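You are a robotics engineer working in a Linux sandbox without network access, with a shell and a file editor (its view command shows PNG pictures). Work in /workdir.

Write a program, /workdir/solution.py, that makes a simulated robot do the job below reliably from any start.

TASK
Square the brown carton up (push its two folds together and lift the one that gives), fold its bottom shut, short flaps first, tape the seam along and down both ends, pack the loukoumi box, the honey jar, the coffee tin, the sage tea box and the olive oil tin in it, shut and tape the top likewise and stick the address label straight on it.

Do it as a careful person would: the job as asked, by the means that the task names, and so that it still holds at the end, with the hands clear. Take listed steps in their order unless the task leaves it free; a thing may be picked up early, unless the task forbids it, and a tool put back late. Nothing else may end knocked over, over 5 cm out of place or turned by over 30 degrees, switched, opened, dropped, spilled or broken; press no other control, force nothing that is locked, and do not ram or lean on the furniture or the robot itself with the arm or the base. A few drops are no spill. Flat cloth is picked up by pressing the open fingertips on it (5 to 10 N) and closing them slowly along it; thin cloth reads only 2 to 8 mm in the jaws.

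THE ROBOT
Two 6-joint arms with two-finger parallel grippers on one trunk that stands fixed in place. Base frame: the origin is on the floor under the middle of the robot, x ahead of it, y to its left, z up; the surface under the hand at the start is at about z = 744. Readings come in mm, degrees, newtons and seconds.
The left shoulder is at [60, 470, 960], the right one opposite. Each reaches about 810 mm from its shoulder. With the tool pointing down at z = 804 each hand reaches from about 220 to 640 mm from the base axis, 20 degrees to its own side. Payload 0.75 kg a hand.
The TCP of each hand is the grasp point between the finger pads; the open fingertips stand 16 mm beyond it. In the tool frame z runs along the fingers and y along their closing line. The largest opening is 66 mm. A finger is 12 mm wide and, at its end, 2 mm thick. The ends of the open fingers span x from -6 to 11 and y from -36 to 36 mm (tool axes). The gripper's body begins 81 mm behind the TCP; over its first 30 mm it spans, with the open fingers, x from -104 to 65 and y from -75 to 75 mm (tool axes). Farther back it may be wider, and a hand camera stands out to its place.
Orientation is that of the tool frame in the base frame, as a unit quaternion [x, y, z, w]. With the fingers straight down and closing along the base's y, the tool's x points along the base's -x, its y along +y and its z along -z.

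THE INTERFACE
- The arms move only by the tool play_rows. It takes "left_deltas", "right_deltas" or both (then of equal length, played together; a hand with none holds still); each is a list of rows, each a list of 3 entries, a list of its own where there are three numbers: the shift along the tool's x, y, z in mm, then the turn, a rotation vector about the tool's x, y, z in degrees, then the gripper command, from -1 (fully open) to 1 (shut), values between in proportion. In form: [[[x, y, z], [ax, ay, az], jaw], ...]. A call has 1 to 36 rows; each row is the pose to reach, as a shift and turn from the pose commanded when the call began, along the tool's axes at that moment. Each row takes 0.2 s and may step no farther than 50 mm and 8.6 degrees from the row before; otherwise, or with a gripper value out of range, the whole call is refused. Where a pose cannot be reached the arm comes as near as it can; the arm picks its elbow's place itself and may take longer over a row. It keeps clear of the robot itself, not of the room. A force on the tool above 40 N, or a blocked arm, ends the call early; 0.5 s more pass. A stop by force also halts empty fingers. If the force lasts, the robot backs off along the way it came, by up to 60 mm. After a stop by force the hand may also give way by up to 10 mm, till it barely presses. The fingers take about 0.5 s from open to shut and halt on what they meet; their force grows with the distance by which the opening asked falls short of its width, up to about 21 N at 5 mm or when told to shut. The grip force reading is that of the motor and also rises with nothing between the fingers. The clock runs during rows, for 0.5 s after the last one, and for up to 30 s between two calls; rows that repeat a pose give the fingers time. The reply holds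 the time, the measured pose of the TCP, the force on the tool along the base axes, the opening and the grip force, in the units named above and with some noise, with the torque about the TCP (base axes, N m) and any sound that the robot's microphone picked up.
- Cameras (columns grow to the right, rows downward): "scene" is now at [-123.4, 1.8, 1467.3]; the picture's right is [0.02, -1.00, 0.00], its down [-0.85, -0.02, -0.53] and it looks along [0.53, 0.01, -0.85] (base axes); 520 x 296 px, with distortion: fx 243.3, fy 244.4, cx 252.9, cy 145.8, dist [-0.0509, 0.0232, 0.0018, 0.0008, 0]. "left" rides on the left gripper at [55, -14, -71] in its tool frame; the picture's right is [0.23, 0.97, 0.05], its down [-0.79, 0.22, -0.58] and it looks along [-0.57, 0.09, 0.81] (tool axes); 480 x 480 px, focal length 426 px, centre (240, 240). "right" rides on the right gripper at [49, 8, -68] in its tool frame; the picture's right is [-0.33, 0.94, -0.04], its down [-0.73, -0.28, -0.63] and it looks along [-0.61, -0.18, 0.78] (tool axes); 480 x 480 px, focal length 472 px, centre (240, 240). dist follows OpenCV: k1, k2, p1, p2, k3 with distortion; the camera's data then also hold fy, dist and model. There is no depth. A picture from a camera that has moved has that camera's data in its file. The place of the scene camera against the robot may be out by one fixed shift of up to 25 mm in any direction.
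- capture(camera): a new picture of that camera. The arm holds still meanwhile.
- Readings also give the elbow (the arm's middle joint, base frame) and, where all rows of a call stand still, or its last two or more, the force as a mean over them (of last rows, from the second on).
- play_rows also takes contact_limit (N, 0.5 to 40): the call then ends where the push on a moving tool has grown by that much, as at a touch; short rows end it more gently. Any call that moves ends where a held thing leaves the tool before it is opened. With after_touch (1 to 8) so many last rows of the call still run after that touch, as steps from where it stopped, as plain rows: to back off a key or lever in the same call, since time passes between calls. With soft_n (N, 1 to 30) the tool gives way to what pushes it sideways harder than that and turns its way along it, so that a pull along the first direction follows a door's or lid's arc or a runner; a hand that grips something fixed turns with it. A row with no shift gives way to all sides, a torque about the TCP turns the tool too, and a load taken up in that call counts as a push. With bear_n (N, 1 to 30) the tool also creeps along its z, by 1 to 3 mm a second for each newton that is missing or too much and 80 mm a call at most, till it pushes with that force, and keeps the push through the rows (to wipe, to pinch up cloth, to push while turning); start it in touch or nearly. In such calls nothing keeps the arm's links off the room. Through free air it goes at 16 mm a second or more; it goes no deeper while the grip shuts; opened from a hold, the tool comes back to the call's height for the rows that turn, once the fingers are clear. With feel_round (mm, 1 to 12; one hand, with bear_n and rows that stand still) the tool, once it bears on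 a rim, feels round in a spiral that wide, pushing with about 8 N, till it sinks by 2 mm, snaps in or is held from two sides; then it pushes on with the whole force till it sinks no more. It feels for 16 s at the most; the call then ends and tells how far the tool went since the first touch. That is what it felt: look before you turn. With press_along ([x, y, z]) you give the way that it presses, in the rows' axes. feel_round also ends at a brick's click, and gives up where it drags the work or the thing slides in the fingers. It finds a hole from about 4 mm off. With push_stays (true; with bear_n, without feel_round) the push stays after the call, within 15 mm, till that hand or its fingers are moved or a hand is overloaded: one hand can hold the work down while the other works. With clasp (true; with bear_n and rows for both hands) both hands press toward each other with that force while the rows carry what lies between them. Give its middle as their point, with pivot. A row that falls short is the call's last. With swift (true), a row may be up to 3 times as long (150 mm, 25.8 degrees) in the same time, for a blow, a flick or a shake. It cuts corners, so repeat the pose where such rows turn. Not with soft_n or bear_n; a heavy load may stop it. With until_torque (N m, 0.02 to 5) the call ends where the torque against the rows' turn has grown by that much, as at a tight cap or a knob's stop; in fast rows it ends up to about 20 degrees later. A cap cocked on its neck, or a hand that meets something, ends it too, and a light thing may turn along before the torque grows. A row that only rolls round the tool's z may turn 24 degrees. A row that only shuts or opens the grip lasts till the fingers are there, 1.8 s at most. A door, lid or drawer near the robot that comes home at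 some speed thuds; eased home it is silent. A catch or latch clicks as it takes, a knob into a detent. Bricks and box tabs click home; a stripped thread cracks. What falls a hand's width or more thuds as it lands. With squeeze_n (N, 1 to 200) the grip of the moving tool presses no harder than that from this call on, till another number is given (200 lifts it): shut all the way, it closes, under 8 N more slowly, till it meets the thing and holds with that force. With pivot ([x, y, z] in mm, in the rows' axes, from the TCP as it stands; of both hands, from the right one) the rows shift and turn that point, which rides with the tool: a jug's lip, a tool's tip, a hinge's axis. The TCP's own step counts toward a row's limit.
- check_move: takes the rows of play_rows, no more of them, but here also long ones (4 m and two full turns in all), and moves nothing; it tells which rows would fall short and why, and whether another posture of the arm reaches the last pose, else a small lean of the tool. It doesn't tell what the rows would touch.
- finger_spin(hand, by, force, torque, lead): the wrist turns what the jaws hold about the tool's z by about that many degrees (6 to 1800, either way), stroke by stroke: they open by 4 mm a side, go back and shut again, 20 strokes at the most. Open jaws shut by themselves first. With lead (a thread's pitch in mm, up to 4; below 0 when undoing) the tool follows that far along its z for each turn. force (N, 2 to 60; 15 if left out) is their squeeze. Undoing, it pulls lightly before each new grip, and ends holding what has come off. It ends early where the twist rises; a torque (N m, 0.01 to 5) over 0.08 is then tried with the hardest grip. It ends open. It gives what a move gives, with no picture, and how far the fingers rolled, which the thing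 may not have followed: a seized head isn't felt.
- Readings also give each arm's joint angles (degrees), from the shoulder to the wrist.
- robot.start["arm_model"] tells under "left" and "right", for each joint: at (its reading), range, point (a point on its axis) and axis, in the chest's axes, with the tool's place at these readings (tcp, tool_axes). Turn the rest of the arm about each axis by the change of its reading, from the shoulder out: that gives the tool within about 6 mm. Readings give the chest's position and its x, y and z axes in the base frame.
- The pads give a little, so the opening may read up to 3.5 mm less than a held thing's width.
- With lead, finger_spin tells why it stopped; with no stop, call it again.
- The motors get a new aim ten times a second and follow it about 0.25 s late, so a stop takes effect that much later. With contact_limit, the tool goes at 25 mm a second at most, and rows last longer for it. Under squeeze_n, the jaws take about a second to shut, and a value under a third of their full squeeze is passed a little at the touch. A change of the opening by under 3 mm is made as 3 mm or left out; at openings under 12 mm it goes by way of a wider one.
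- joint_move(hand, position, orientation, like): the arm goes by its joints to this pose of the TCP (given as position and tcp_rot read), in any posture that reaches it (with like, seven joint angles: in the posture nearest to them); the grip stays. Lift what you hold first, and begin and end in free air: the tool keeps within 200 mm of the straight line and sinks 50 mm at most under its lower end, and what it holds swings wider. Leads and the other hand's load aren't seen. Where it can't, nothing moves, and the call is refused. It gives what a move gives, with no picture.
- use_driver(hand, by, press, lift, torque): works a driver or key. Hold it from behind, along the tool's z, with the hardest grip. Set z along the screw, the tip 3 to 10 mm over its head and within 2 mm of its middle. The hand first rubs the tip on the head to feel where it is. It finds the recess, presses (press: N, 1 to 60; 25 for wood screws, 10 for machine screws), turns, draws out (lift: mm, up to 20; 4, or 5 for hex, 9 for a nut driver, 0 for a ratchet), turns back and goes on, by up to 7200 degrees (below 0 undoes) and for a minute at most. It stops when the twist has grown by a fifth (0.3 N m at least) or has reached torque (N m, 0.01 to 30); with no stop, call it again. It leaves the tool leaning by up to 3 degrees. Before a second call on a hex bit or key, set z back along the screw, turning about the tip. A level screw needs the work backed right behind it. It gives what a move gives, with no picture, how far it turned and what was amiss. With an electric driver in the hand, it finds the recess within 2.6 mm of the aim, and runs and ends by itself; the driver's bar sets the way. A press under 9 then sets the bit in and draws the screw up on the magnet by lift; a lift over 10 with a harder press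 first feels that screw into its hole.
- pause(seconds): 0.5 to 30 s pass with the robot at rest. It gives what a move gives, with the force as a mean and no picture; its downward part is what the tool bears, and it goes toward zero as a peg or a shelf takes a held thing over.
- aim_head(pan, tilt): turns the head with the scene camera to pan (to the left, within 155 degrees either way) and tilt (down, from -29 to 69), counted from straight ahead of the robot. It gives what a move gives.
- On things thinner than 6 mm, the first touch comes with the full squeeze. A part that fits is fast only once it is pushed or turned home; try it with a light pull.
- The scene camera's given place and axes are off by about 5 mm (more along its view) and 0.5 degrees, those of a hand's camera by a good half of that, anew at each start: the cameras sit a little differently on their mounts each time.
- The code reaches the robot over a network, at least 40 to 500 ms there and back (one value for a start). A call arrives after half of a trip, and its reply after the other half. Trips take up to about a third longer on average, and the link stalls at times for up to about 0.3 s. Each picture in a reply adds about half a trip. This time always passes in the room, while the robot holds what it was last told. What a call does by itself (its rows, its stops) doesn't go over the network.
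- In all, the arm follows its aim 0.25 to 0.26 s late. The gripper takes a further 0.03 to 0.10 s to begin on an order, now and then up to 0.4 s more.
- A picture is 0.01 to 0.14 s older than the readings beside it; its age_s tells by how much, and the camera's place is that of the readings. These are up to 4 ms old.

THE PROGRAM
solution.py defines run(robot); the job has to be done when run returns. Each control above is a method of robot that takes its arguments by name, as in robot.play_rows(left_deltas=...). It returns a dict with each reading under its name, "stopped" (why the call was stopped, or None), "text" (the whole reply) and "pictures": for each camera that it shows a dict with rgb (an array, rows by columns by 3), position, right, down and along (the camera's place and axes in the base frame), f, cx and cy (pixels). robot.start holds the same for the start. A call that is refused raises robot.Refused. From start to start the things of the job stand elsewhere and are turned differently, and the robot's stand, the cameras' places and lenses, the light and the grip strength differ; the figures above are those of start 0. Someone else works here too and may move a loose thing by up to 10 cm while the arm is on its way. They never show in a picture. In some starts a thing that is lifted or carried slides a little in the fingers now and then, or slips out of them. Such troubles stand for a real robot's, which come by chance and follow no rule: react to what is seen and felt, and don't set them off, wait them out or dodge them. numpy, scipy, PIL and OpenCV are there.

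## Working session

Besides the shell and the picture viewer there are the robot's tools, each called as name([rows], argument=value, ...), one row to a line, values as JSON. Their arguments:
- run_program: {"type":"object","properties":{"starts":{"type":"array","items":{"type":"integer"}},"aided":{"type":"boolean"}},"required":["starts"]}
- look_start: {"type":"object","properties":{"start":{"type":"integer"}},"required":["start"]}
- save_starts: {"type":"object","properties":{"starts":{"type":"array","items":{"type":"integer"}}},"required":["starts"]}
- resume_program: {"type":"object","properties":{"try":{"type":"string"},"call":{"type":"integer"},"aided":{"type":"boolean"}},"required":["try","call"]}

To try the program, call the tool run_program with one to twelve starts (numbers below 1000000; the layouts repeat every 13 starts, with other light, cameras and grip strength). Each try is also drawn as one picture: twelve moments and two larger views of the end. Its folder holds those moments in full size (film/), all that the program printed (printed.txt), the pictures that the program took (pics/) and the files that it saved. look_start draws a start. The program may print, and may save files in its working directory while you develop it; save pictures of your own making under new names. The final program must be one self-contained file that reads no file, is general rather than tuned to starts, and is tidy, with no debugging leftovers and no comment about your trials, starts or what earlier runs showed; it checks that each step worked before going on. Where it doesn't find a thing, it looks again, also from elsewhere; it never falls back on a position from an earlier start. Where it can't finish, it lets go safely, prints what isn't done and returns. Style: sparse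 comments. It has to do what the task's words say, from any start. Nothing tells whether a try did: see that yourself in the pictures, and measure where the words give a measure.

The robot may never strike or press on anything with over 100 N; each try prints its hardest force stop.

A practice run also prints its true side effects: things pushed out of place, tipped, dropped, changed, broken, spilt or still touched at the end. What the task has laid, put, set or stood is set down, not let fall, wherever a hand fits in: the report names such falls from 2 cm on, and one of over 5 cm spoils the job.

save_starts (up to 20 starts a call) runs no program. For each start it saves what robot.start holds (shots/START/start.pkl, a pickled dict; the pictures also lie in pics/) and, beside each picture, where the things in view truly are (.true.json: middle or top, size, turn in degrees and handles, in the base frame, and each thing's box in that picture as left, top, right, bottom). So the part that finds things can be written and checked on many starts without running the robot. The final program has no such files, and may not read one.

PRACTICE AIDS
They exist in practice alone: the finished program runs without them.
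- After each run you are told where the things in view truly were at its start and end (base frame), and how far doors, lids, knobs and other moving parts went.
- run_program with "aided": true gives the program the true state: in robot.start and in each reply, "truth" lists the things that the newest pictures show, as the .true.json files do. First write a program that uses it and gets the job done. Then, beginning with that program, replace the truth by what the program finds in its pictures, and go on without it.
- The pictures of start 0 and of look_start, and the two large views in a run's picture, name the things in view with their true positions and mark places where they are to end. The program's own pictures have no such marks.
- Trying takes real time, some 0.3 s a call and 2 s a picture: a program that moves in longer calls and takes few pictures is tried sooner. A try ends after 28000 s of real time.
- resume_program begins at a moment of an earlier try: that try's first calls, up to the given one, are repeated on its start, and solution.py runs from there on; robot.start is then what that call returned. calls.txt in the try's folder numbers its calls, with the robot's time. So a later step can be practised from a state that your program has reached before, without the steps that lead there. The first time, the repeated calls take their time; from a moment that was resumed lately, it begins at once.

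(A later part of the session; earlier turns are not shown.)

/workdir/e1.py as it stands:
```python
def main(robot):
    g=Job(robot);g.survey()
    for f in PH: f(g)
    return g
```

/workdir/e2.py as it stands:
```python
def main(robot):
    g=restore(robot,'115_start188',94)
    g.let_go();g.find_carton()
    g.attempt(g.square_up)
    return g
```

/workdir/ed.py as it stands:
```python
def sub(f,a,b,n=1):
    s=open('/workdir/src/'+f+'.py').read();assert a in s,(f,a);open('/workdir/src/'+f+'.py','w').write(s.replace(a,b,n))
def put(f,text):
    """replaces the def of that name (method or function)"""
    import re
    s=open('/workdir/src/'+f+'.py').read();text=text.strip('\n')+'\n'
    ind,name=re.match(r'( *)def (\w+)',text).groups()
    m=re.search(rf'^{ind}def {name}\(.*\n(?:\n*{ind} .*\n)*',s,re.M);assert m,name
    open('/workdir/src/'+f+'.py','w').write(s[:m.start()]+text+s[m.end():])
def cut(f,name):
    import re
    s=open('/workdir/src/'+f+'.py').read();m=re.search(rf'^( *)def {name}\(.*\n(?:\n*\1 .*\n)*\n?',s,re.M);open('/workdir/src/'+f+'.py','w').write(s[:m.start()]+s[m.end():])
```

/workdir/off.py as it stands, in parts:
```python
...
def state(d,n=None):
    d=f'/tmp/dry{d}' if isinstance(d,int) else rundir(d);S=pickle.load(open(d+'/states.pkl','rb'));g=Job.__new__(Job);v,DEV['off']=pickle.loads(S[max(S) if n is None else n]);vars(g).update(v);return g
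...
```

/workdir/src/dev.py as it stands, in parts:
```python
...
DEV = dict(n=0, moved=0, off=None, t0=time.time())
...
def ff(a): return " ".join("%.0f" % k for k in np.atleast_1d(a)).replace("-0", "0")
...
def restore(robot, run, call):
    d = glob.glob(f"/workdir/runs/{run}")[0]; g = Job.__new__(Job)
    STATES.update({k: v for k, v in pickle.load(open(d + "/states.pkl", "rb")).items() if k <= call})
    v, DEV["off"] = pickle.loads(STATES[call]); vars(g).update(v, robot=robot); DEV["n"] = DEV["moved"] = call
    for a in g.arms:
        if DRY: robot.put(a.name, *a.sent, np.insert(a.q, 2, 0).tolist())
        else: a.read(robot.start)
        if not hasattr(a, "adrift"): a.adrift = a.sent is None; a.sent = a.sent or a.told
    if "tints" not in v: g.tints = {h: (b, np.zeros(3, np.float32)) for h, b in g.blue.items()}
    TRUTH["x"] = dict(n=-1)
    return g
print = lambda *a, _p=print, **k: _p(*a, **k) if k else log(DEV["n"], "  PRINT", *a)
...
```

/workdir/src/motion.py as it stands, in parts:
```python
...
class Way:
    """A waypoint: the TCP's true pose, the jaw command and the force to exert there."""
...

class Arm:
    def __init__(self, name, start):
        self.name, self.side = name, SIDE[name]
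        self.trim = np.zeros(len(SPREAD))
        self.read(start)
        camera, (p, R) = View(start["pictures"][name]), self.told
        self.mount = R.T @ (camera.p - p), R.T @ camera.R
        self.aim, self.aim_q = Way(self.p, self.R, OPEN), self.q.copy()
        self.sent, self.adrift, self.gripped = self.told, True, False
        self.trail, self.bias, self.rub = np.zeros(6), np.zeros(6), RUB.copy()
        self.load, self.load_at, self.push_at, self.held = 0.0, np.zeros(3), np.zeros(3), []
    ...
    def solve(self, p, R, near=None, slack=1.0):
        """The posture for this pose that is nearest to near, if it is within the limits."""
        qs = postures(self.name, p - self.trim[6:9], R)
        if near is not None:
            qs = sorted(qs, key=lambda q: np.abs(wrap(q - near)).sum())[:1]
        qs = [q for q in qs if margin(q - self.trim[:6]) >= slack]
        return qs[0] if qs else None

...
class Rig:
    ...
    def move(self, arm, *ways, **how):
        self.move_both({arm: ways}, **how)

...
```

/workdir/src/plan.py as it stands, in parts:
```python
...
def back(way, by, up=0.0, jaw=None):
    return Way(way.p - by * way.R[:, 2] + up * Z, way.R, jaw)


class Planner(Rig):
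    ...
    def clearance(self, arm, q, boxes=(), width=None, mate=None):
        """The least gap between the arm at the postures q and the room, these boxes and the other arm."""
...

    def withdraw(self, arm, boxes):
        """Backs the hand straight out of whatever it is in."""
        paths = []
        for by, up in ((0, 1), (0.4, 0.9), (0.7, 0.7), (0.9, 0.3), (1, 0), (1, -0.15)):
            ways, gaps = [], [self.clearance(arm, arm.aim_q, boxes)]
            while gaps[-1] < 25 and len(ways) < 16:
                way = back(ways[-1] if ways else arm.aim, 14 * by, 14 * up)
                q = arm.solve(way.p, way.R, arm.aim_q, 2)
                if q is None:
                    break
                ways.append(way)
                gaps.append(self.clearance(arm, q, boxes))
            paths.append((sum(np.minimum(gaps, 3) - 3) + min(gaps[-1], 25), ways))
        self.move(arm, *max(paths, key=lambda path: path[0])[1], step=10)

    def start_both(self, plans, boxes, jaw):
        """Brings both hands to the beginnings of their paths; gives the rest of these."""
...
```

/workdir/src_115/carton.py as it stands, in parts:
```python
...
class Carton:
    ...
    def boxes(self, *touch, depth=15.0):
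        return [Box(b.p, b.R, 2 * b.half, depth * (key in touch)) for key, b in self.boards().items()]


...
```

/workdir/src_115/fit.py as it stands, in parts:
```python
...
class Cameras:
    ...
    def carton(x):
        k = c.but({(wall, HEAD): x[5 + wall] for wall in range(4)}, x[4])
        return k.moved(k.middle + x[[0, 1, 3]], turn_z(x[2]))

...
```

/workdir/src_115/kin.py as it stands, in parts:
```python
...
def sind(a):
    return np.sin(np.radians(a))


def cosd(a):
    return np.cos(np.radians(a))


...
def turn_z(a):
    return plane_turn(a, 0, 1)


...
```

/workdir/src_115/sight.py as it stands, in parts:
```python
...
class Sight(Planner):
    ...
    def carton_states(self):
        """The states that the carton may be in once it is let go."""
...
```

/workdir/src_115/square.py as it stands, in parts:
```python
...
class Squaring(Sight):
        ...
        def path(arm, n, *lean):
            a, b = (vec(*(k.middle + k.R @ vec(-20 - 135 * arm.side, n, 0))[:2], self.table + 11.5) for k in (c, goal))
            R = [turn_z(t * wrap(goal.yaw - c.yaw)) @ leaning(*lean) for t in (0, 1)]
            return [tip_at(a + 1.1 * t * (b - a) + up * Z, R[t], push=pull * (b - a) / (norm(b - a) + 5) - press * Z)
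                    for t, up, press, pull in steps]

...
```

View /workdir/v/a.png

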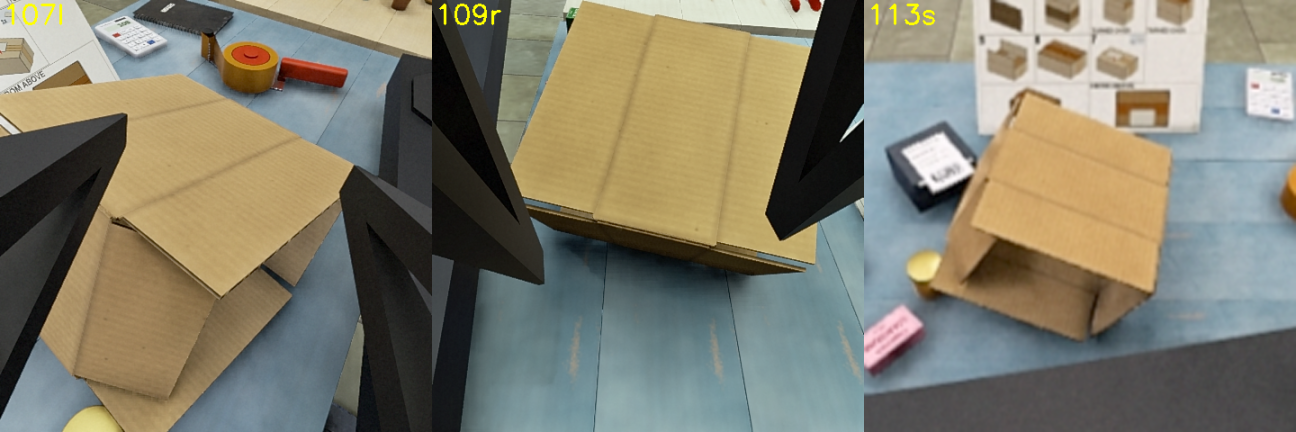

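```bash
cd /workdir && cat > t.py <<'E'
from off import *
g=state('115:188',94);boxes=[b for c in g.carton_states() for b in c.boxes()]
for arm in g.arms:
  for B in (boxes,g.carton.boxes()):
    for by, up in ((0, 1), (0.4, 0.9), (0.7, 0.7), (0.9, 0.3), (1, 0), (1, -0.15)):
            ways, gaps = [], [g.clearance(arm, arm.aim_q, B)]
            while gaps[-1] < 25 and len(ways) < 16:
                way = back(ways[-1] if ways else arm.aim, 14 * by, 14 * up)
                q = arm.solve(way.p, way.R, arm.aim_q, 2)
                if q is None:
                    break
                ways.append(way)
                gaps.append(g.clearance(arm, q, B))
            print(by,up,round(sum(np.minimum(gaps, 3) - 3) + min(gaps[-1], 25)),ff(gaps))
E
python3 t.py; cat src/turn.py src/shut.py
```

```text
0 1 -22 -5 -5 -5 -5 -4 -3 2 14 27
0.4 0.9 -45 -5 -7 -8 -10 -11 -9 1 8 20 32
0.7 0.7 -85 -5 -8 -11 -14 -14 -14 -9 -9 1 12 23 34
0.9 0.3 -219 -5 -9 -13 -14 -14 -14 -14 -14 -14 -14 -14 -14 -14 -10 -4 2 8
1 0 -382 -5 -9 -14 -14 -15 -18 -20 -22 -26 -27 -27 -25 -23 -21 -19 -17 -15
1 -0.15 -524 -5 -9 -14 -14 -15 -19 -23 -27 -30 -31 -35 -36 -36 -36 -36 -36 -36
0 1 -22 -5 -5 -5 -5 -4 -3 2 14 27
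0.4 0.9 -45 -5 -7 -8 -10 -11 -9 1 8 20 32
0.7 0.7 -85 -5 -8 -11 -14 -14 -14 -9 -9 1 12 23 34
0.9 0.3 -219 -5 -9 -13 -14 -14 -14 -14 -14 -14 -14 -14 -14 -14 -10 -4 2 8
1 0 -382 -5 -9 -14 -14 -15 -18 -20 -22 -26 -27 -27 -25 -23 -21 -19 -17 -15
1 -0.15 -524 -5 -9 -14 -14 -15 -19 -23 -27 -30 -31 -35 -36 -36 -36 -36 -36 -36
0 1 14 -3 -1 12 26
0.4 0.9 17 -3 2 19 36
0.7 0.7 18 -3 2 20 39
0.9 0.3 15 -3 -1 14 30
1 0 14 -3 -1 9 23 37
1 -0.15 15 -3 0 6 19 31
0 1 23 1 10 23 33
0.4 0.9 23 1 14 31
0.7 0.7 23 1 16 34
0.9 0.3 23 1 15 30
1 0 23 1 13 27
1 -0.15 23 1 12 24 36


# ---------------------------------------------------------------- moving the carton

FACING = -92.0


class Handling(Squaring):
    clasp = 7

    def stand_up(self, spot):
        """Takes the lying carton by its upper flap and stands it on its foot."""
        c, arm = self.carton, self.right
        start, goal = c.middle, vec(*spot[:2], self.table + c.stand - 1)

        def turn(t):
            return turn_z(t * wrap(FACING - c.yaw)) @ rot(c.R[:, 0], -90 * t)

        def carried(w, t, high=True):
            at = start + t * (goal - start)
            return Way((vec(*at[:2], self.table + 170) if high else at) + turn(t) @ (w.p - start), turn(t) @ w.R)

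        def hold(s, slant, flip, dip=0):
            crease, along, way, out = c.flap(BACK, HEAD, -dip)
            return tip_at(crease + s * along + 45 * way, frame(rot(out, slant) @ -way, y=flip * out))

        options, costs = [], []
        for s, slant, flip, dip in product((0, 25, -25), range(-10, 61, 10), (1, -1), (0, 12, 24)):
            w, first = hold(s, slant, flip), back(hold(s, slant, flip, dip), 0, 15 - 0.9 * dip)
            down, clear = carried(w, 1, False), (55 + 10 * sind(slant)) / cosd(slant)
            options.append([back(first, clear, 85), back(first, clear), back(first, 20), hold(s, slant, flip, dip),
                            *[carried(w, t) for t in np.linspace(dip / 90, 1, 7)], down, back(down, 75)])
            costs.append(0.05 * abs(s) + 0.03 * abs(slant - 25) + 0.1 * dip)
        self.park(self.left, c.boxes())
        ways = self.approach(arm, options, [c.boxes()] * 2 + [[]] * 11, OPEN, costs=np.array(costs), room=8)
        self.check_carton()
        self.move(arm, *ways[:3], step=12)
        self.jaws(arm, SHUT, 4)
        self.carton, self.guesses = c.moved(goal + Z, turn(1)), [c]
        self.move(arm, *ways[3:-2], step=14, turn=4)
        self.move(arm, ways[-2], step=7)
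        self.see_carton(4)

    def let_go_of_flap(self):
        self.jaws(self.right, jaw_for(40))
        self.move(self.right, back(self.right.aim, 75))
        self.see_carton()

    def lay_over(self):
        """Clasps the end walls with the fingertips and lays the carton on its side, its foot toward the robot."""
        c = self.carton
        a, n, turn = c.R[:, 0], c.R[:, 2], rot(c.R[:, 0], -90)
        steps = [(0, 40, 145, 0), (0, 12, 131.5, 0), (0, 0, 131.5, 0), (0, 0, 131.5, 11),
                 *[(t, 0, 172, 11) for t in np.linspace(0, 1, 5)], (1, 0, 83, 11), (1, 0, 84, 0), (1, 40, 110, 0)]

        def way(arm, roll, t, out, height, push):
            inward, M = -c.wall(LEFT if arm is self.left else RIGHT)[2], rot(a, -90 * t)
            R = rot(np.cross(Z, inward), 5) @ M @ leaning(90, heading(inward), roll)
            at = vec(*c.middle[:2], self.table + height) + M @ (-(124 + out) * inward - 48 * n + 18 * Z)
            return Way(at - R @ vec(2, 0, TIP), R, jaw_for(24), push * M @ inward)

        paths = {arm: self.approach(arm, [[way(arm, roll, *s) for s in steps] for roll in range(0, 360, 15)],
                                    [c.boxes()] + [[]] * (len(steps) - 1), jaw_for(24)) for arm in self.arms}
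        self.check_carton()
        self.carton, self.guesses = c.moved(vec(*c.middle[:2], self.table + 84), turn).upended(), [c]
        self.move_both(paths, step=8, turn=5)
        self.see_carton()

    def plan_slide(self, hold, shift, by):
        """Paths on which the open hands clasp the carton by opposite walls or corners and move it."""
        c, plans, merit = self.carton, {}, 0.15 * abs(by) + 3 * len(hold)
        merit -= (len(hold) == 1) * 0.02 * (self.clasp - 7) * abs(shift @ c.wall(hold[0])[1])
        steps = [(0, 35, 65, 0), (0, 25, 0, 0), (0, 0, 0, 0), *[(t, 0, 0, self.clasp) for t in (0, *np.linspace(0, 1, 5), 1)],
                 (1, 0, 0, 0), (1, 25, 0, 0), (1, 35, 65, 0)]
        slants = ((0, 0), (0, 40), (-10, 20), (10, 20), (-22, 0), (22, 0)) if len(hold) == 2 else ((0, 0),)
        leans = [(tilt, roll, *slant) for tilt, roll, slant in product((3, 14, 25, 40, 55, 68), (0, 180), slants)]
        costs = np.array([0.1 * abs(skew) + 0.06 * follow for _, _, skew, follow in leans])
        stages = [c.moved(c.middle + t * shift, turn_z(t * by)) for t, *_ in steps]
        for arm, walls in zip(self.arms, (hold, [(wall + 2) % 4 for wall in hold])):
            outward = sum(c.wall(wall)[2] for wall in walls)
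            edge = sum(c.wall(wall)[0] - c.middle for wall in walls) + BOARD * outward

            def way(tilt, roll, skew, follow, t, out, up, push):
                M, skew = turn_z(t * by), skew + np.clip(by, -follow, follow) * (0.5 - t)
                inward, out = M @ unit(-outward), out + 6 * cosd(tilt) + max(0, 0.6 * (19 - tilt))
                at = c.middle + t * shift + M @ edge + 33 * (len(hold) - 1) * turn_z(-skew) @ inward - out * inward
                return tip_at(at + (up + 22 - 0.3 * tilt) * Z, leaning(tilt, heading(inward) + skew, roll), OPEN,
                              -push * M @ unit(edge))

            boxes = [stage.boxes(*walls, *product(walls, (HEAD, FOOT)), depth=65) for stage in stages]
            plans[arm] = self.choose(arm, [[way(*lean, *s) for s in steps] for lean in leans], boxes, 66, costs,
                                     room=8, mate=False)
            merit += self.rating[0]
        return merit, by, plans

    def slide(self, spot, by):
        """Moves the carton to the spot and turns it by as much of the angle as the hands can in one go."""
        c, found = self.carton, []
        shift = vec(*(spot - c.middle)[:2], 0)
        holds = [[wall, (wall + 1) % 4][:n] for wall in range(4) for n in (1, 2)]
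        for turn, hold in product(np.sign(by) * np.arange(min(abs(by), 90), min(abs(by), 10) - 0.1, -10), holds):
            askew = wrap(heading(sum(c.wall(wall)[2] for wall in hold)) + turn / 2 - 112)
            if abs(askew) + abs(turn) / 2 < 30 + 20 * len(hold):
                with suppress(Trouble):
                    found.append(self.plan_slide(hold, shift, turn))
        expect(found, "there is no way to move the carton")
        _, turn, plans = max(found, key=lambda f: f[0] + 3 * (f[1] == by))
        paths = self.start_both(plans, c.boxes(), OPEN)
        self.check_carton()
        self.carton, self.guesses = c.moved(c.middle + shift, turn_z(turn)), [c]
        self.move_both(paths, step=12)
        now = self.see_carton()
        if norm(now.middle - c.middle - shift) + 2 * abs(wrap(now.yaw - c.yaw - turn)) > 6 + 0.5 * (norm(shift) + 2 * abs(turn)):
            self.clasp = min(self.clasp + 3, 18)

    def place(self, spot, slack=12, facing=FACING):
        """Brings the standing carton to the spot, its front wall toward the robot."""
        for _ in range(9 + int(self.leeway)):
            by = wrap(facing - self.carton.yaw - 60) + 60
            if abs(by) < 2 + slack / 6 and norm((spot - self.carton.middle)[:2]) < slack:
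                return
            self.slide(spot, by)
        raise Trouble("the carton does not get to its place")


# ---------------------------------------------------------------- shutting

FOLDING = (-40, 0, 36, 64, 80, 98)
TAPER = 0.4    # of a finger's back


def pliers(c, wall, flip, splay, angle, roll, gape, push, inset=48, rise=0, dip=8):
    """One finger lies on a short flap, inset from a long wall; as the hand rolls, the other draws that wall's flap in."""
    crease, _, way, out = c.flap(RIGHT, HEAD, angle)
    inward, outside = -c.R[:, 0], c.wall(wall)[2]
    yields = c.stand > 100 and wall == BACK and 0 < angle < 70
    radius = min(66, (43 - 5 * (wall == FRONT) + 14 * yields) / max(sind(angle), 0.1))
    splay += (TAPER - splay) * sind(roll) ** 2
    rise += (TAPER - splay) * sind(roll) * radius
    at = crease + (80 - inset) * np.sign(c.across @ outside) * c.across + radius * way + 2 * out + rise * Z
    R = frame(inward, x=flip * Z)
    outer = np.sign(R[:, 1] @ outside)
    edge = unit(R @ vec(.35 * flip, splay * outer, 1))
    R = rot(np.cross(edge, inward), np.degrees(np.arccos(edge @ inward))) @ R
    R = rot(np.cross(Z, inward), dip) @ rot(np.cross(outside, Z), roll) @ R
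    return Way(at - R @ vec(2 - 6 * flip, -outer * (gape / 2 + 2), TIP), R, jaw_for(gape), 3 * yields * inward - push * Z)


class Shutting(Packing):
    def fold_left_flap(self):
        """One open finger folds the flap down and keeps it there, while the other sets its wall square."""
        c = self.carton
        square, loose = c.but(opening=90), c.stand > 100
        square = square.moved(square.middle + c.wall(BACK)[0] - square.wall(BACK)[0])

        def on(angle, tilt, skew, roll):
            crease, along, way, out = square.flap(LEFT, HEAD, angle)
            R = leaning(tilt, c.yaw + skew, roll)
            upper = np.sign(R[2, 1]) * R[:, 1]
            radius = np.interp(angle, FOLDING[:3], (65, 50, 38) if loose else (65, 60, 58))
            if angle > 45:
                radius = (68 * upper @ c.R[:, 0] - 8 + 6 * loose) / sind(angle)
            return tip_at(crease + 38 * along + radius * way + 2 * out - 35 * upper, R, OPEN,
                          2 * (angle > 0) * c.R[:, 0] - max(angle - 54, 0) / 4 * Z)

        options = [[on(angle, *lean) for angle in FOLDING] for lean in product((38, 45, 52), (-20, -10, 0, 10, 20), (90, -90))]
        boxes = [c.boxes()] + [square.but({(LEFT, HEAD): angle}).boxes(LEFT, (LEFT, HEAD), depth=45) for angle in FOLDING[1:]]
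        boxes[-1] += [square.but({(BACK, HEAD): angle}).boards()[BACK, HEAD] for angle in (30, 60, 85)]
        ways = self.approach(self.left, options, boxes, OPEN, room=8, least=-3)
        self.move(self.left, *ways[:2], step=8)
        if norm(self.left.p - self.left.aim.p) > 24:
            self.move(self.left, ways[0], back(ways[0], 30), step=8)
            raise Trouble("the left flap does not fold")
        self.carton, self.guesses = square.but({(LEFT, HEAD): 90}), [c.but({(LEFT, HEAD): angle}) for angle in (5, 40)]
        self.move(self.left, *ways[2:], step=8)
        self.spy()

    def spread_flap(self, wall):
        """Bends a long flap outward, so that the short ones can pass it."""
        c, arm, a = self.carton, self.right, self.carton.R[:, 0]

        def hold(angle, radius, slant, flip):
            crease, _, way, out = c.flap(wall, HEAD, angle)
            return tip_at(crease + 30 * a + radius * way, frame(-cosd(slant) * way - sind(slant) * a, y=flip * out))

        now = c.flaps[wall, HEAD]
        options = [[hold(*step, *kind) for step in ((now, 115), (now, 45), (-14, 45), (-5, 45), (-5, 125))]
                   for kind in product((0, 15, 30), (1, -1))]
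        ways = self.approach(arm, options, [c.boxes()] + [[]] * 4, OPEN, room=8)
        self.check_carton()
        self.move(arm, ways[0], step=10)
        self.jaws(arm, SHUT, 4)
        self.move(arm, ways[1], ways[1], ways[2], turn=3)
        self.jaws(arm, OPEN)
        self.move(arm, ways[3])
        self.carton = c.but({(wall, HEAD): -4})
        self.see_carton()

    def prop_and_fold(self):
        """The right fingertips keep the carton from sliding away as the left flap is folded."""
        for wall in (FRONT, BACK):
            if self.carton.flaps[wall, HEAD] > (0.5 if self.mishaps and self.carton.stand < 100 else 2.5):
                self.spread_flap(wall)
        c = self.carton
        p, _, out, *_ = c.wall(RIGHT)
        options = [[tip_at(p + away * out + up * Z, leaning(tilt, heading(-out), roll)) for away, up in ((40, 80), (30, 10), (9, 10))]
                   for tilt, roll in product((25, 40, 55), (0, 180))]
        ways = self.approach(self.right, options, c.boxes(RIGHT, depth=40), OPEN, room=8)
        self.check_carton()
        self.move(self.right, *ways, step=10)
        self.fold_left_flap()
        self.move(self.right, ways[0], back(ways[0], 20, 60))
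        self.see_carton()

    def hold_back_flap(self):
        c, arm = self.carton, self.left
        angles = np.interp((0, 0.7, 1), (0, 1), (c.flaps[BACK, HEAD] - 35, 90))

        def on(angle, R):
            crease, along, way, out = c.flap(BACK, HEAD, angle)
            return tip_at(crease + 80 * along + 48 * way + 2 * out, R, SHUT, -12 * (angle == 90) * Z)

        options = [[on(angle, leaning(tilt, c.yaw + skew, roll)) for angle in angles]
                   for tilt, skew, roll in product((35, 45, 55, 64), range(-45, 61, 15), range(0, 360, 45))]
        boxes = [c.boxes((BACK, HEAD), depth=45) for _ in angles]
        boxes[-1] += [c.but({(FRONT, HEAD): angle}).boards()[FRONT, HEAD] for angle in (30, 60, 85)]
        self.move(arm, *self.approach(arm, options, boxes, SHUT, room=8, least=-3), step=8)
        self.carton = c.but({(wall, HEAD): 90 for wall in (LEFT, RIGHT, BACK)})

    def fold_long_flap(self, wall):
        """The left hand keeps down what is folded, the right one draws the flap in."""
        c, arm = self.carton, self.right
        angles = FOLDING if wall == BACK else np.linspace(65, 98, 6)
        press = [(f, 10, 66, 12 * max(0, k - 2) / 3, 48, 0, min(8 + 0.3 * (98 - f), 29)) for k, f in enumerate(angles)]
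        last = 14 if c.stand > 100 else 10
        fold = [(98, *s) for s in ((50, 66, 14), (85, 66, 14), (88, 48, 14), (88, 32, last), (88, 32, last), (70, 32, 7, 58, 4),
                                   (45, 42, 5, 84, 10, 15), (20, 62, 5, 112, 15, 25), (0, 66, 10, 118, 17, 33))]
        kinds = list(product((1, -1), (TAPER, 0.25, 0.1)))
        options = [[pliers(c, wall, *kind, *s) for s in press + fold] for kind in kinds]
        ways = self.approach(arm, [[back(ways[0], 45)] + ways for ways in options], [c.boxes()] + [[]] * 15, OPEN,
                             costs=np.array([10 * (TAPER - splay) for _, splay in kinds]))
        self.check_carton()
        self.move(arm, ways[0], step=9, free=True)
        self.move(arm, *ways[1:6], step=8)
        self.spy()
        self.move(arm, *ways[6:], step=6, turn=5)
        self.spy()
        self.carton = c.but({(w, HEAD): 90 for w in (LEFT, RIGHT, wall)})

    def fold_flaps(self):
        left, right = self.arms
        if self.carton.flaps[BACK, HEAD] < 30:
            if self.carton.flaps[LEFT, HEAD] < 85:
                self.prop_and_fold()
            self.fold_long_flap(BACK)
            self.move(left, back(left.aim, 10, 5), back(left.aim, 25, 55), step=10)
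            self.hold_back_flap()
            self.move(right, back(right.aim, 0, 20), back(right.aim, 70, 20), step=14)
        else:
            self.hold_back_flap()
        self.see_carton()
        self.fold_long_flap(FRONT)
        self.move_both({arm: [back(arm.aim, 0, 20), back(arm.aim, 20, 85)] for arm in self.arms}, step=12)
        self.carton = self.carton.folded(52, 86, 52)
        self.see_carton()
```

```bash
cd /workdir && cat > t.py <<'E'
from ed import *
put('plan','''    def withdraw(self, arm, boxes):
        """Backs the hand straight out of whatever it is in."""
        paths, aim = [], arm.aim
        for rise, swerve in [(90, 0), *product((66, 45, 20, 0, -9), (0, 30, -30))]:
            out = sind(rise) * Z - cosd(rise) * turn_z(swerve) @ aim.R[:, 2]
            ways, gaps = [], [self.clearance(arm, arm.aim_q, boxes)]
            while gaps[-1] < 25 and len(ways) < 16:
                way = Way(aim.p + 14 * len(gaps) * out, aim.R)
                q = arm.solve(way.p, way.R, arm.aim_q, 2)
                if q is None:
                    break
                ways.append(way)
                gaps.append(self.clearance(arm, q, boxes))
            paths.append((sum(np.minimum(gaps, 3) - 3) + min(gaps[-1], 25) - abs(swerve) / 3, ways))
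        self.move(arm, *max(paths, key=lambda path: path[0])[1], step=10)
''')
E
python3 t.py; ./mk e2.py
```

```text
(no output)
```

resume_program(try="runs/115_start188", call=94, aided=true)

```text
start 188: the program ran to its end; ended at 322 s after 19 calls; force stops 0; side effects: none; picture: runs/117_start188/film.png
truly, at the start (base frame, mm): brown carton middle [312.0, -180.0, 733.0], turned -110.0 degrees; loukoumi box middle [293.0, 139.0, 747.0], turned 126.0 degrees; brown carton inside top [270.0, -165.0, 815.0], turned -110.0 degrees; honey jar middle [382.0, 77.0, 762.0], turned 154.0 degrees; coffee tin middle [436.0, 216.0, 765.0], turned 58.0 degrees; sage tea box middle [415.0, 337.0, 764.0], turned 27.0 degrees; olive oil tin middle [314.0, 350.0, 765.0], turned -105.0 degrees; address label middle [579.0, 48.0, 806.0], turned -64.0 degrees; brown carton left wall middle [326.0, -142.0, 740.0], turned to 2.0 degrees (shut 90.0, open 0.0); brown carton left bottom flap middle [244.0, -113.0, 740.0], turned to 0.0 degrees (shut 90.0, open 0.0); brown carton left top flap middle [408.0, -172.0, 740.0], turned to 0.0 degrees (shut 90.0, open 0.0); brown carton front bottom flap middle [226.0, -149.0, 733.0], turned to 0.0 degrees (shut 90.0, open 0.0); brown carton front top flap middle [398.0, -211.0, 733.0], turned to 0.0 degrees (shut 90.0, open 0.0); brown carton back wall middle [258.0, -330.0, 742.0], turned to 178.0 degrees (shut 90.0, open 0.0); brown carton back bottom flap middle [172.0, -300.0, 742.0], turned to 0.0 degrees (shut 90.0, open 0.0); brown carton back top flap middle [344.0, -361.0, 742.0], turned to 0.0 degrees (shut 90.0, open 0.0)
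truly, at the end (base frame, mm): brown carton middle [376.0, -144.0, 734.0], turned -104.0 degrees; loukoumi box middle [293.0, 139.0, 747.0], turned 126.0 degrees; honey jar middle [382.0, 77.0, 762.0], turned 154.0 degrees; coffee tin middle [436.0, 216.0, 765.0], turned 58.0 degrees; sage tea box middle [415.0, 337.0, 764.0], turned 27.0 degrees; olive oil tin middle [314.0, 350.0, 765.0], turned -105.0 degrees; address label middle [579.0, 48.0, 806.0], turned -64.0 degrees; brown carton right top flap middle [431.0, -294.0, 813.0], turned to -0.0 degrees (shut 90.0, open 0.0); red tape gun middle [403.0, -586.0, 760.0], turned 4.0 degrees; brown carton right bottom flap middle [261.0, -253.0, 817.0], turned to -0.0 degrees (shut 90.0, open 0.0); brown carton back wall middle [374.0, -167.0, 896.0], turned to 98.1 degrees (shut 90.0, open 0.0); brown carton back top flap middle [463.0, -188.0, 894.0], turned to 0.1 degrees (shut 90.0, open 0.0); brown carton back bottom flap middle [285.0, -145.0, 899.0], turned to -1.2 degrees (shut 90.0, open 0.0); notched rail middle [497.0, 717.0, 764.0], turned -10.0 degrees; notched rail middle [519.0, 748.0, 764.0], turned -10.0 degrees; slotted rack middle [519.0, 748.0, 741.0], turned -10.0 degrees
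truly, parts that move: brown carton left wall turns from 90 (shut) to 0 (open) degrees: 2 at the start, 2 to 92.3 on the way, 81.9 at the end; brown carton left bottom flap turns from 90 (shut) to 0 (open) degrees: 0 at the start, 0 to 34.9 on the way, 34.8 at the end; brown carton left top flap turns from 90 (shut) to 0 (open) degrees: 0 at the start, 0 to 0 on the way, 0 at the end; brown carton front bottom flap turns from 90 (shut) to 0 (open) degrees: 0 at the start, -2.9 to 0 on the way, -2.9 at the end; brown carton front top flap turns from 90 (shut) to 0 (open) degrees: 0 at the start, 0 to 0 on the way, 0 at the end; brown carton back wall turns from 90 (shut) to 0 (open) degrees: 178 at the start, 87.7 to 178 on the way, 98.1 at the end; brown carton back bottom flap turns from 90 (shut) to 0 (open) degrees: 0 at the start, -1.3 to 0 on the way, -1.2 at the end; brown carton back top flap turns from 90 (shut) to 0 (open) degrees: 0 at the start, 0 to 0.1 on the way, 0.1 at the end
```

```bash
cd /workdir && ./lr 117:188 94 140 170 | grep -v chose; ./mk e1.py; time ./fuzz 25 26 27 28 29 30 31 35
```

```text
== 94 let_go 6s
96 l p [290 -29 850] e [1 -2.4 19.1] F [4 -8 -9] w 12.1
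98 l p [320 106 865] e [2.4 -2.8 14.4] F [5 -4 -10] w 12.1
99 r p [376 -306 907] e [2.3 4.6 2.8] F [-2 1 6] w 16.0
100 r p [375 -310 901] e [1.2 1.2 -2.6] F [2 -1 11] w 29.8
101 r p [368 -331 950] e [-0.7 2.2 -0.6] F [0 1 -7] w 29.1
102 l p [320 107 862] e [2.4 -2.1 11.3] F [2 -0 4] w 12.1
103 l p [330 477 1039] e [-0.1 -2.9 -0.6] F [0 -1 -5] w 66.0
104 r p [330 -478 1040] e [0.2 2.4 -0.4] F [0 0 -5] w 66.0
105 l p [480 252 1036] e [-1 0.6 -1.6] F [1 0 4] w 66.0
106 l p [318 19 1056] e [0.2 -1.3 -0.8] F [0 -0 4] w 66.0
108 r p [325 -364 1052] e [1 -0 -0.7] F [-7 -3 -3] w 66.0
110 l p [471 354 1027] e [0.8 -0.5 0.5] F [3 -1 -5] w 66.0
111 l p [330 479 1041] e [-0.4 -1.5 0.7] F [1 -0 -6] w 66.0
112 r p [330 -479 1040] e [-0.2 1.3 0.1] F [1 0 4] w 66.0
 C 113 (384 -153 818) y-103 t0 o82 H[-4 1 -4 33] 0.80/545 0.81/551 err (0 0 0) y0.2 o0 H[nan 1 -3 nan]
== 113 square_up 45s
== 113 end 45s
25  ::  FAIL dry_survey NotADirectoryError: [Errno 20] Not a directory: '/workdir/runs/108_start181/states.pkl/workdir/runs/112_start171/states.pkl'
26 FUZZ 112_start176 loukoumi box 460 -13 to 466 84 ::  FAIL attempt > square_up > drag > start_both > travel > resume AttributeError: 'Arm' object has no attribute 'adrift'
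27 FUZZ 112_start178 coffee tin 539 247 to 597 301 ::  FAIL attempt > square_up > drag > start_both > travel > resume AttributeError: 'Arm' object has no attribute 'adrift'
28 FUZZ 112_start180 olive oil tin 453 148 to 408 230 ::  FAIL attempt > square_up > drag > start_both > travel > resume AttributeError: 'Arm' object has no attribute 'adrift'
29 FUZZ 112_start182 loukoumi box 363 99 to 397 37 ::  FAIL attempt > square_up > drag > start_both > travel > resume AttributeError: 'Arm' object has no attribute 'adrift'
30 FUZZ 112_start183 coffee tin 547 116 to 565 30 ::  FAIL attempt > square_up > drag > start_both > travel > resume AttributeError: 'Arm' object has no attribute 'adrift'
31 FUZZ 112_start184 olive oil tin 610 248 to 678 270 ::  FAIL attempt > square_up > drag > start_both > travel > resume AttributeError: 'Arm' object has no attribute 'adrift'
35 FUZZ 115_start188 sage tea box 418 341 to 495 308 ::  FAIL attempt > square_up > drag > start_both > travel > resume AttributeError: 'Arm' object has no attribute 'adrift'
real	1m7.928s
user	2m3.132s
sys	0m0.377s
```

```bash
cd /workdir && sed -i 's#pkl/workdir#pkl\n/workdir#' cal/fuzz.txt && cat > t.py <<'E'
from ed import *
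sub('motion','''class Arm:
''','''class Arm:
    adrift = False  # DEV
''')
sub('dev','''        if not hasattr(a, "adrift"): a.adrift = a.sent is None; a.sent = a.sent or a.told''','''        if a.sent is None: a.adrift, a.sent = True, a.told''')
E
python3 t.py; ./mk e1.py; time ./fuzz 25 26 27 28 29 30 31 36
```

```text
real	8m26.429s
user	16m5.736s
sys	0m1.539s
```

```bash
cd /workdir && cat src/label.py; cat src/kin.py | sed -n 1,98p
```

```text
# ---------------------------------------------------------------- the label

def pinch(at, along, dip, skew, flip):
    """The fingertips at this place on a label that runs on along a level direction, sloping down by dip."""
    return tip_at(at, rot(np.cross(Z, along), dip) @ turn_z(skew) @ frame(along, y=flip * Z))


def label_model(at, yaw, slope, loose):
    """at is the place at which the fingertips hold it."""
    def shape(x):
        R = turn_z(x[2]) @ turn_y(x[3])
        return [corners(vec(*x[:2], at[2]) + 40 * R[:, 0], R, (114, 76, 0.2))]

    return Model(shape, [*at[:2], yaw, slope], [8, 8, 10, loose], "white", "glare")


def label_balls(hold):
    if not hold:
        return []
    axes = pinch(np.zeros(3), X, 0, *hold).R.T
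    return [(*(TIP * Z + axes @ vec(s, n, -s / 4)), 18) for s, n in product((20, 50, 80), (-22, 22))]


class Labelling(Taping):
    def label_place(self, side):
        return self.carton.middle + 36 * side * self.carton.R[:, 2] + 52.5 * Z

    def plan_laying(self, hold, mate=None):
        """The label's far end comes down first; also gives the side of the seam."""
        a, kinds = self.carton.R[:, 0], list(product((1, -1), (16, 22, 30)))
        options = [[pinch(self.label_place(side) + (57 - 96 * cosd(slope)) * a + (96 * sind(slope) + up) * Z, a, dip, *hold)
                    for slope, up in ((dip + 15, 50), (dip + 15, 18), (dip + 15, 0), (22, 0), (13, 0), (6, 0))]
                   for side, dip in kinds]
        ways, q = self.choose(self.left, options, touched(self.carton.boxes(), 30), 0,
                              np.array([0.2 * dip for _, dip in kinds]), mate=mate)
        return ways, q, kinds[options.index(ways)][0]

    def take_label(self):
        arm, c, label = self.left, self.carton, self.see_thing(LABEL)
        u = turn_z(wrap(label.yaw + 90, 180))[:, 0]
        at, kinds, costs = label.p - 40 * u, [], []
        for hold in product(range(-45, 31, 15), (1, -1)):
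            with suppress(Trouble):
                self.plan_laying(hold, mate=False)
                kinds += [(dip, *hold) for dip in (12, 22, 32)]
                costs += [0.05 * (dip + abs(hold[0])) - self.rating[0] for dip in (12, 22, 32)]
        options = [[pinch(at + s * u + z * Z, u, dip + more, *hold) for s, z, more in
                    ((-50, 50 * sind(dip), 0), (-25, 25 * sind(dip), 0), (0, 0, 0), (4, 25, 8), (25, 65, 15), (45, 130, 15))]
                   for dip, *hold in kinds]
        lying = self.room.pop(label.name)
        ways, q = self.choose(arm, options, c.boxes(), 30, np.array(costs), room=8, least=0)
        self.travel(arm, q[0], c.boxes() + lying, jaw_for(30))
        self.check_thing(LABEL)
        self.move(arm, ways[1], step=10, free=True)
        self.move(arm, ways[2], step=8)
        self.jaws(arm, SHUT, 8)
        self.move(arm, *ways[3:], step=5)
        self.label = kinds[options.index(ways)][1:]

    def see_label(self, at, slope, loose):
        """By how much the label lies off this place, and off the carton's length."""
        model = label_model(at, self.carton.yaw, slope, loose)
        fit([model], [self.look(), self.look(self.right)], (24, 18, 12, 8, 5, 4))
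        self.debug("label", 100 * model.match, model.tries, model.x - model.mean)  # DEV
        if model.match < 0.12:
            self.label = None
            raise Trouble("the label is not where it should be")
        return vec(*model.x[:2], at[2]) - at, model.x[2] - self.carton.yaw

    def watch_label(self, side):
        at = self.label_place(side)
        self.face(self.right, at + 130 * self.carton.R[:, 0] + 240 * Z, at, self.carton.boxes())

    def bring_label(self):
        """Holds the label over its place; gives the path that lays it down straight, and the side of the seam."""
        arm, c = self.left, self.see_carton()
        arm.held = []
        ways, q, side = self.plan_laying(self.label)
        arm.held = label_balls(self.label)
        self.travel(arm, q[0], c.boxes(), pace=0.6)
        self.watch_label(side)
        self.check_carton()
        self.move(arm, ways[1], step=8, free=True)
        arm.held = []
        off, askew = self.see_label(arm.tip, 35, 10)
        return [tip_at(w.p + TIP * w.R[:, 2] - off, turn_z(-askew) @ w.R) for w in ways[1:]], side

    def lay_label(self):
        if not self.label:
            self.take_label()
        ways, side = self.bring_label()
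        self.move(self.left, *ways, step=4)
        self.label = None
        return side

    def press_label(self, side):
        """The left hand lets go while the right one presses."""
        left, right, c, a = self.left, self.right, self.carton, self.carton.R[:, 0]

        def presses(R, *places):
            return [tip_at(self.label_place(side) + s * a + up * Z, R, push=-push * Z)
                    for s in places for up, push in ((14, 0), (0, 0), (0, 8), (0, 8), (0, 8), (0, 0), (14, 0))]

        leans = [leaning(tilt, c.yaw + 180, roll) for tilt, roll in product((0, 15, 30), (0, 180))]
        options = [[back(presses(R, 42)[0], 0, 50)] + presses(R, 42, 18) for R in leans]
        ways = self.approach(right, options, touched(c.boxes(), 30), jaw_for(40), room=8)
        self.move(right, *ways[:-2], step=7)
        if left.aim.jaw == SHUT:
            self.move(left, *[back(left.aim, 0, 7, jaw_for(16))] * 4, back(left.aim, 60, 0), back(left.aim, 90, 70), step=7)
        self.move(right, *ways[-2:], *presses(ways[0].R, -2, -20, -36, -50, 52), step=7)
        self.move(right, back(right.aim, 0, 70))
        self.check_label(side)

    def check_label(self, side):
        self.watch_label(side)
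        off, askew = self.see_label(self.label_place(side) - 40 * self.carton.R[:, 0], 0, 0.1)
        expect(norm(off) < 25 and abs(askew) < 8, "the label is not straight")
import re
from contextlib import suppress
from copy import copy
from itertools import product

import cv2
import numpy as np
from scipy.optimize import least_squares
from scipy.spatial.transform import Rotation

X, Y, Z = np.eye(3)
SIDE = {"left": 1.0, "right": -1.0}


def vec(*a):
    return np.array(a, float)


def unit(v):
    v = np.asarray(v, float)
    return v / np.linalg.norm(v)


def norm(v):
    return float(np.linalg.norm(v))


def rot(axis, deg):
    return Rotation.from_rotvec(unit(axis) * np.radians(deg)).as_matrix()


def expm(v):
    return Rotation.from_rotvec(np.radians(v)).as_matrix()


def logm(R):
    return np.degrees(Rotation.from_matrix(R).as_rotvec())


def wrap(a, period=360.0):
    return (a + period / 2) % period - period / 2


def heading(v):
    return float(np.degrees(np.arctan2(v[1], v[0])))


def sind(a):
    return np.sin(np.radians(a))


def cosd(a):
    return np.cos(np.radians(a))


def frame(z, x=None, y=None):
    """Tool axes from the fingers' direction and a hint for one other axis."""
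    z = unit(z)
    if x is not None:
        y = unit(np.cross(z, x))
    x = unit(np.cross(y, z))
    return np.column_stack([x, np.cross(z, x), z])


UPPER, CRANK, FORE, HAND = 305.94, 11.31, 300.0, 200.0
LIMITS = np.array([[-175, 175], [-104, 70], [20, 170], [-175, 175], [-105, 126], [-175, 175]], float)


def shoulder(hand):
    return vec(60, 470 * SIDE[hand], 960)


def plane_turn(a, i, j):
    c, s = cosd(a), sind(a)
    R = np.zeros(np.shape(a) + (3, 3))
    R[..., i, i], R[..., i, j], R[..., j, i], R[..., j, j], R[..., 3 - i - j, 3 - i - j] = c, -s, s, c, 1
    return R


def turn_y(a):
    return plane_turn(a, 2, 0)


def turn_z(a):
    return plane_turn(a, 0, 1)


def chain(hand, q):
    """Elbow, wrist, TCP and tool axes at the six joint angles q, or at a whole array of such."""
    s, q = SIDE[hand], np.moveaxis(q, -1, 0)
    R = turn_z(-s * q[0])
    elbow = shoulder(hand) + UPPER * (R @ turn_y(q[1] + CRANK))[..., 2]
    R = R @ turn_y(q[1] + q[2])
    wrist = elbow + FORE * R[..., 2]
    R = R @ turn_z(-s * q[3]) @ turn_y(q[4]) @ turn_z(-s * q[5])
    return elbow, wrist, wrist + HAND * R[..., 2], R
```

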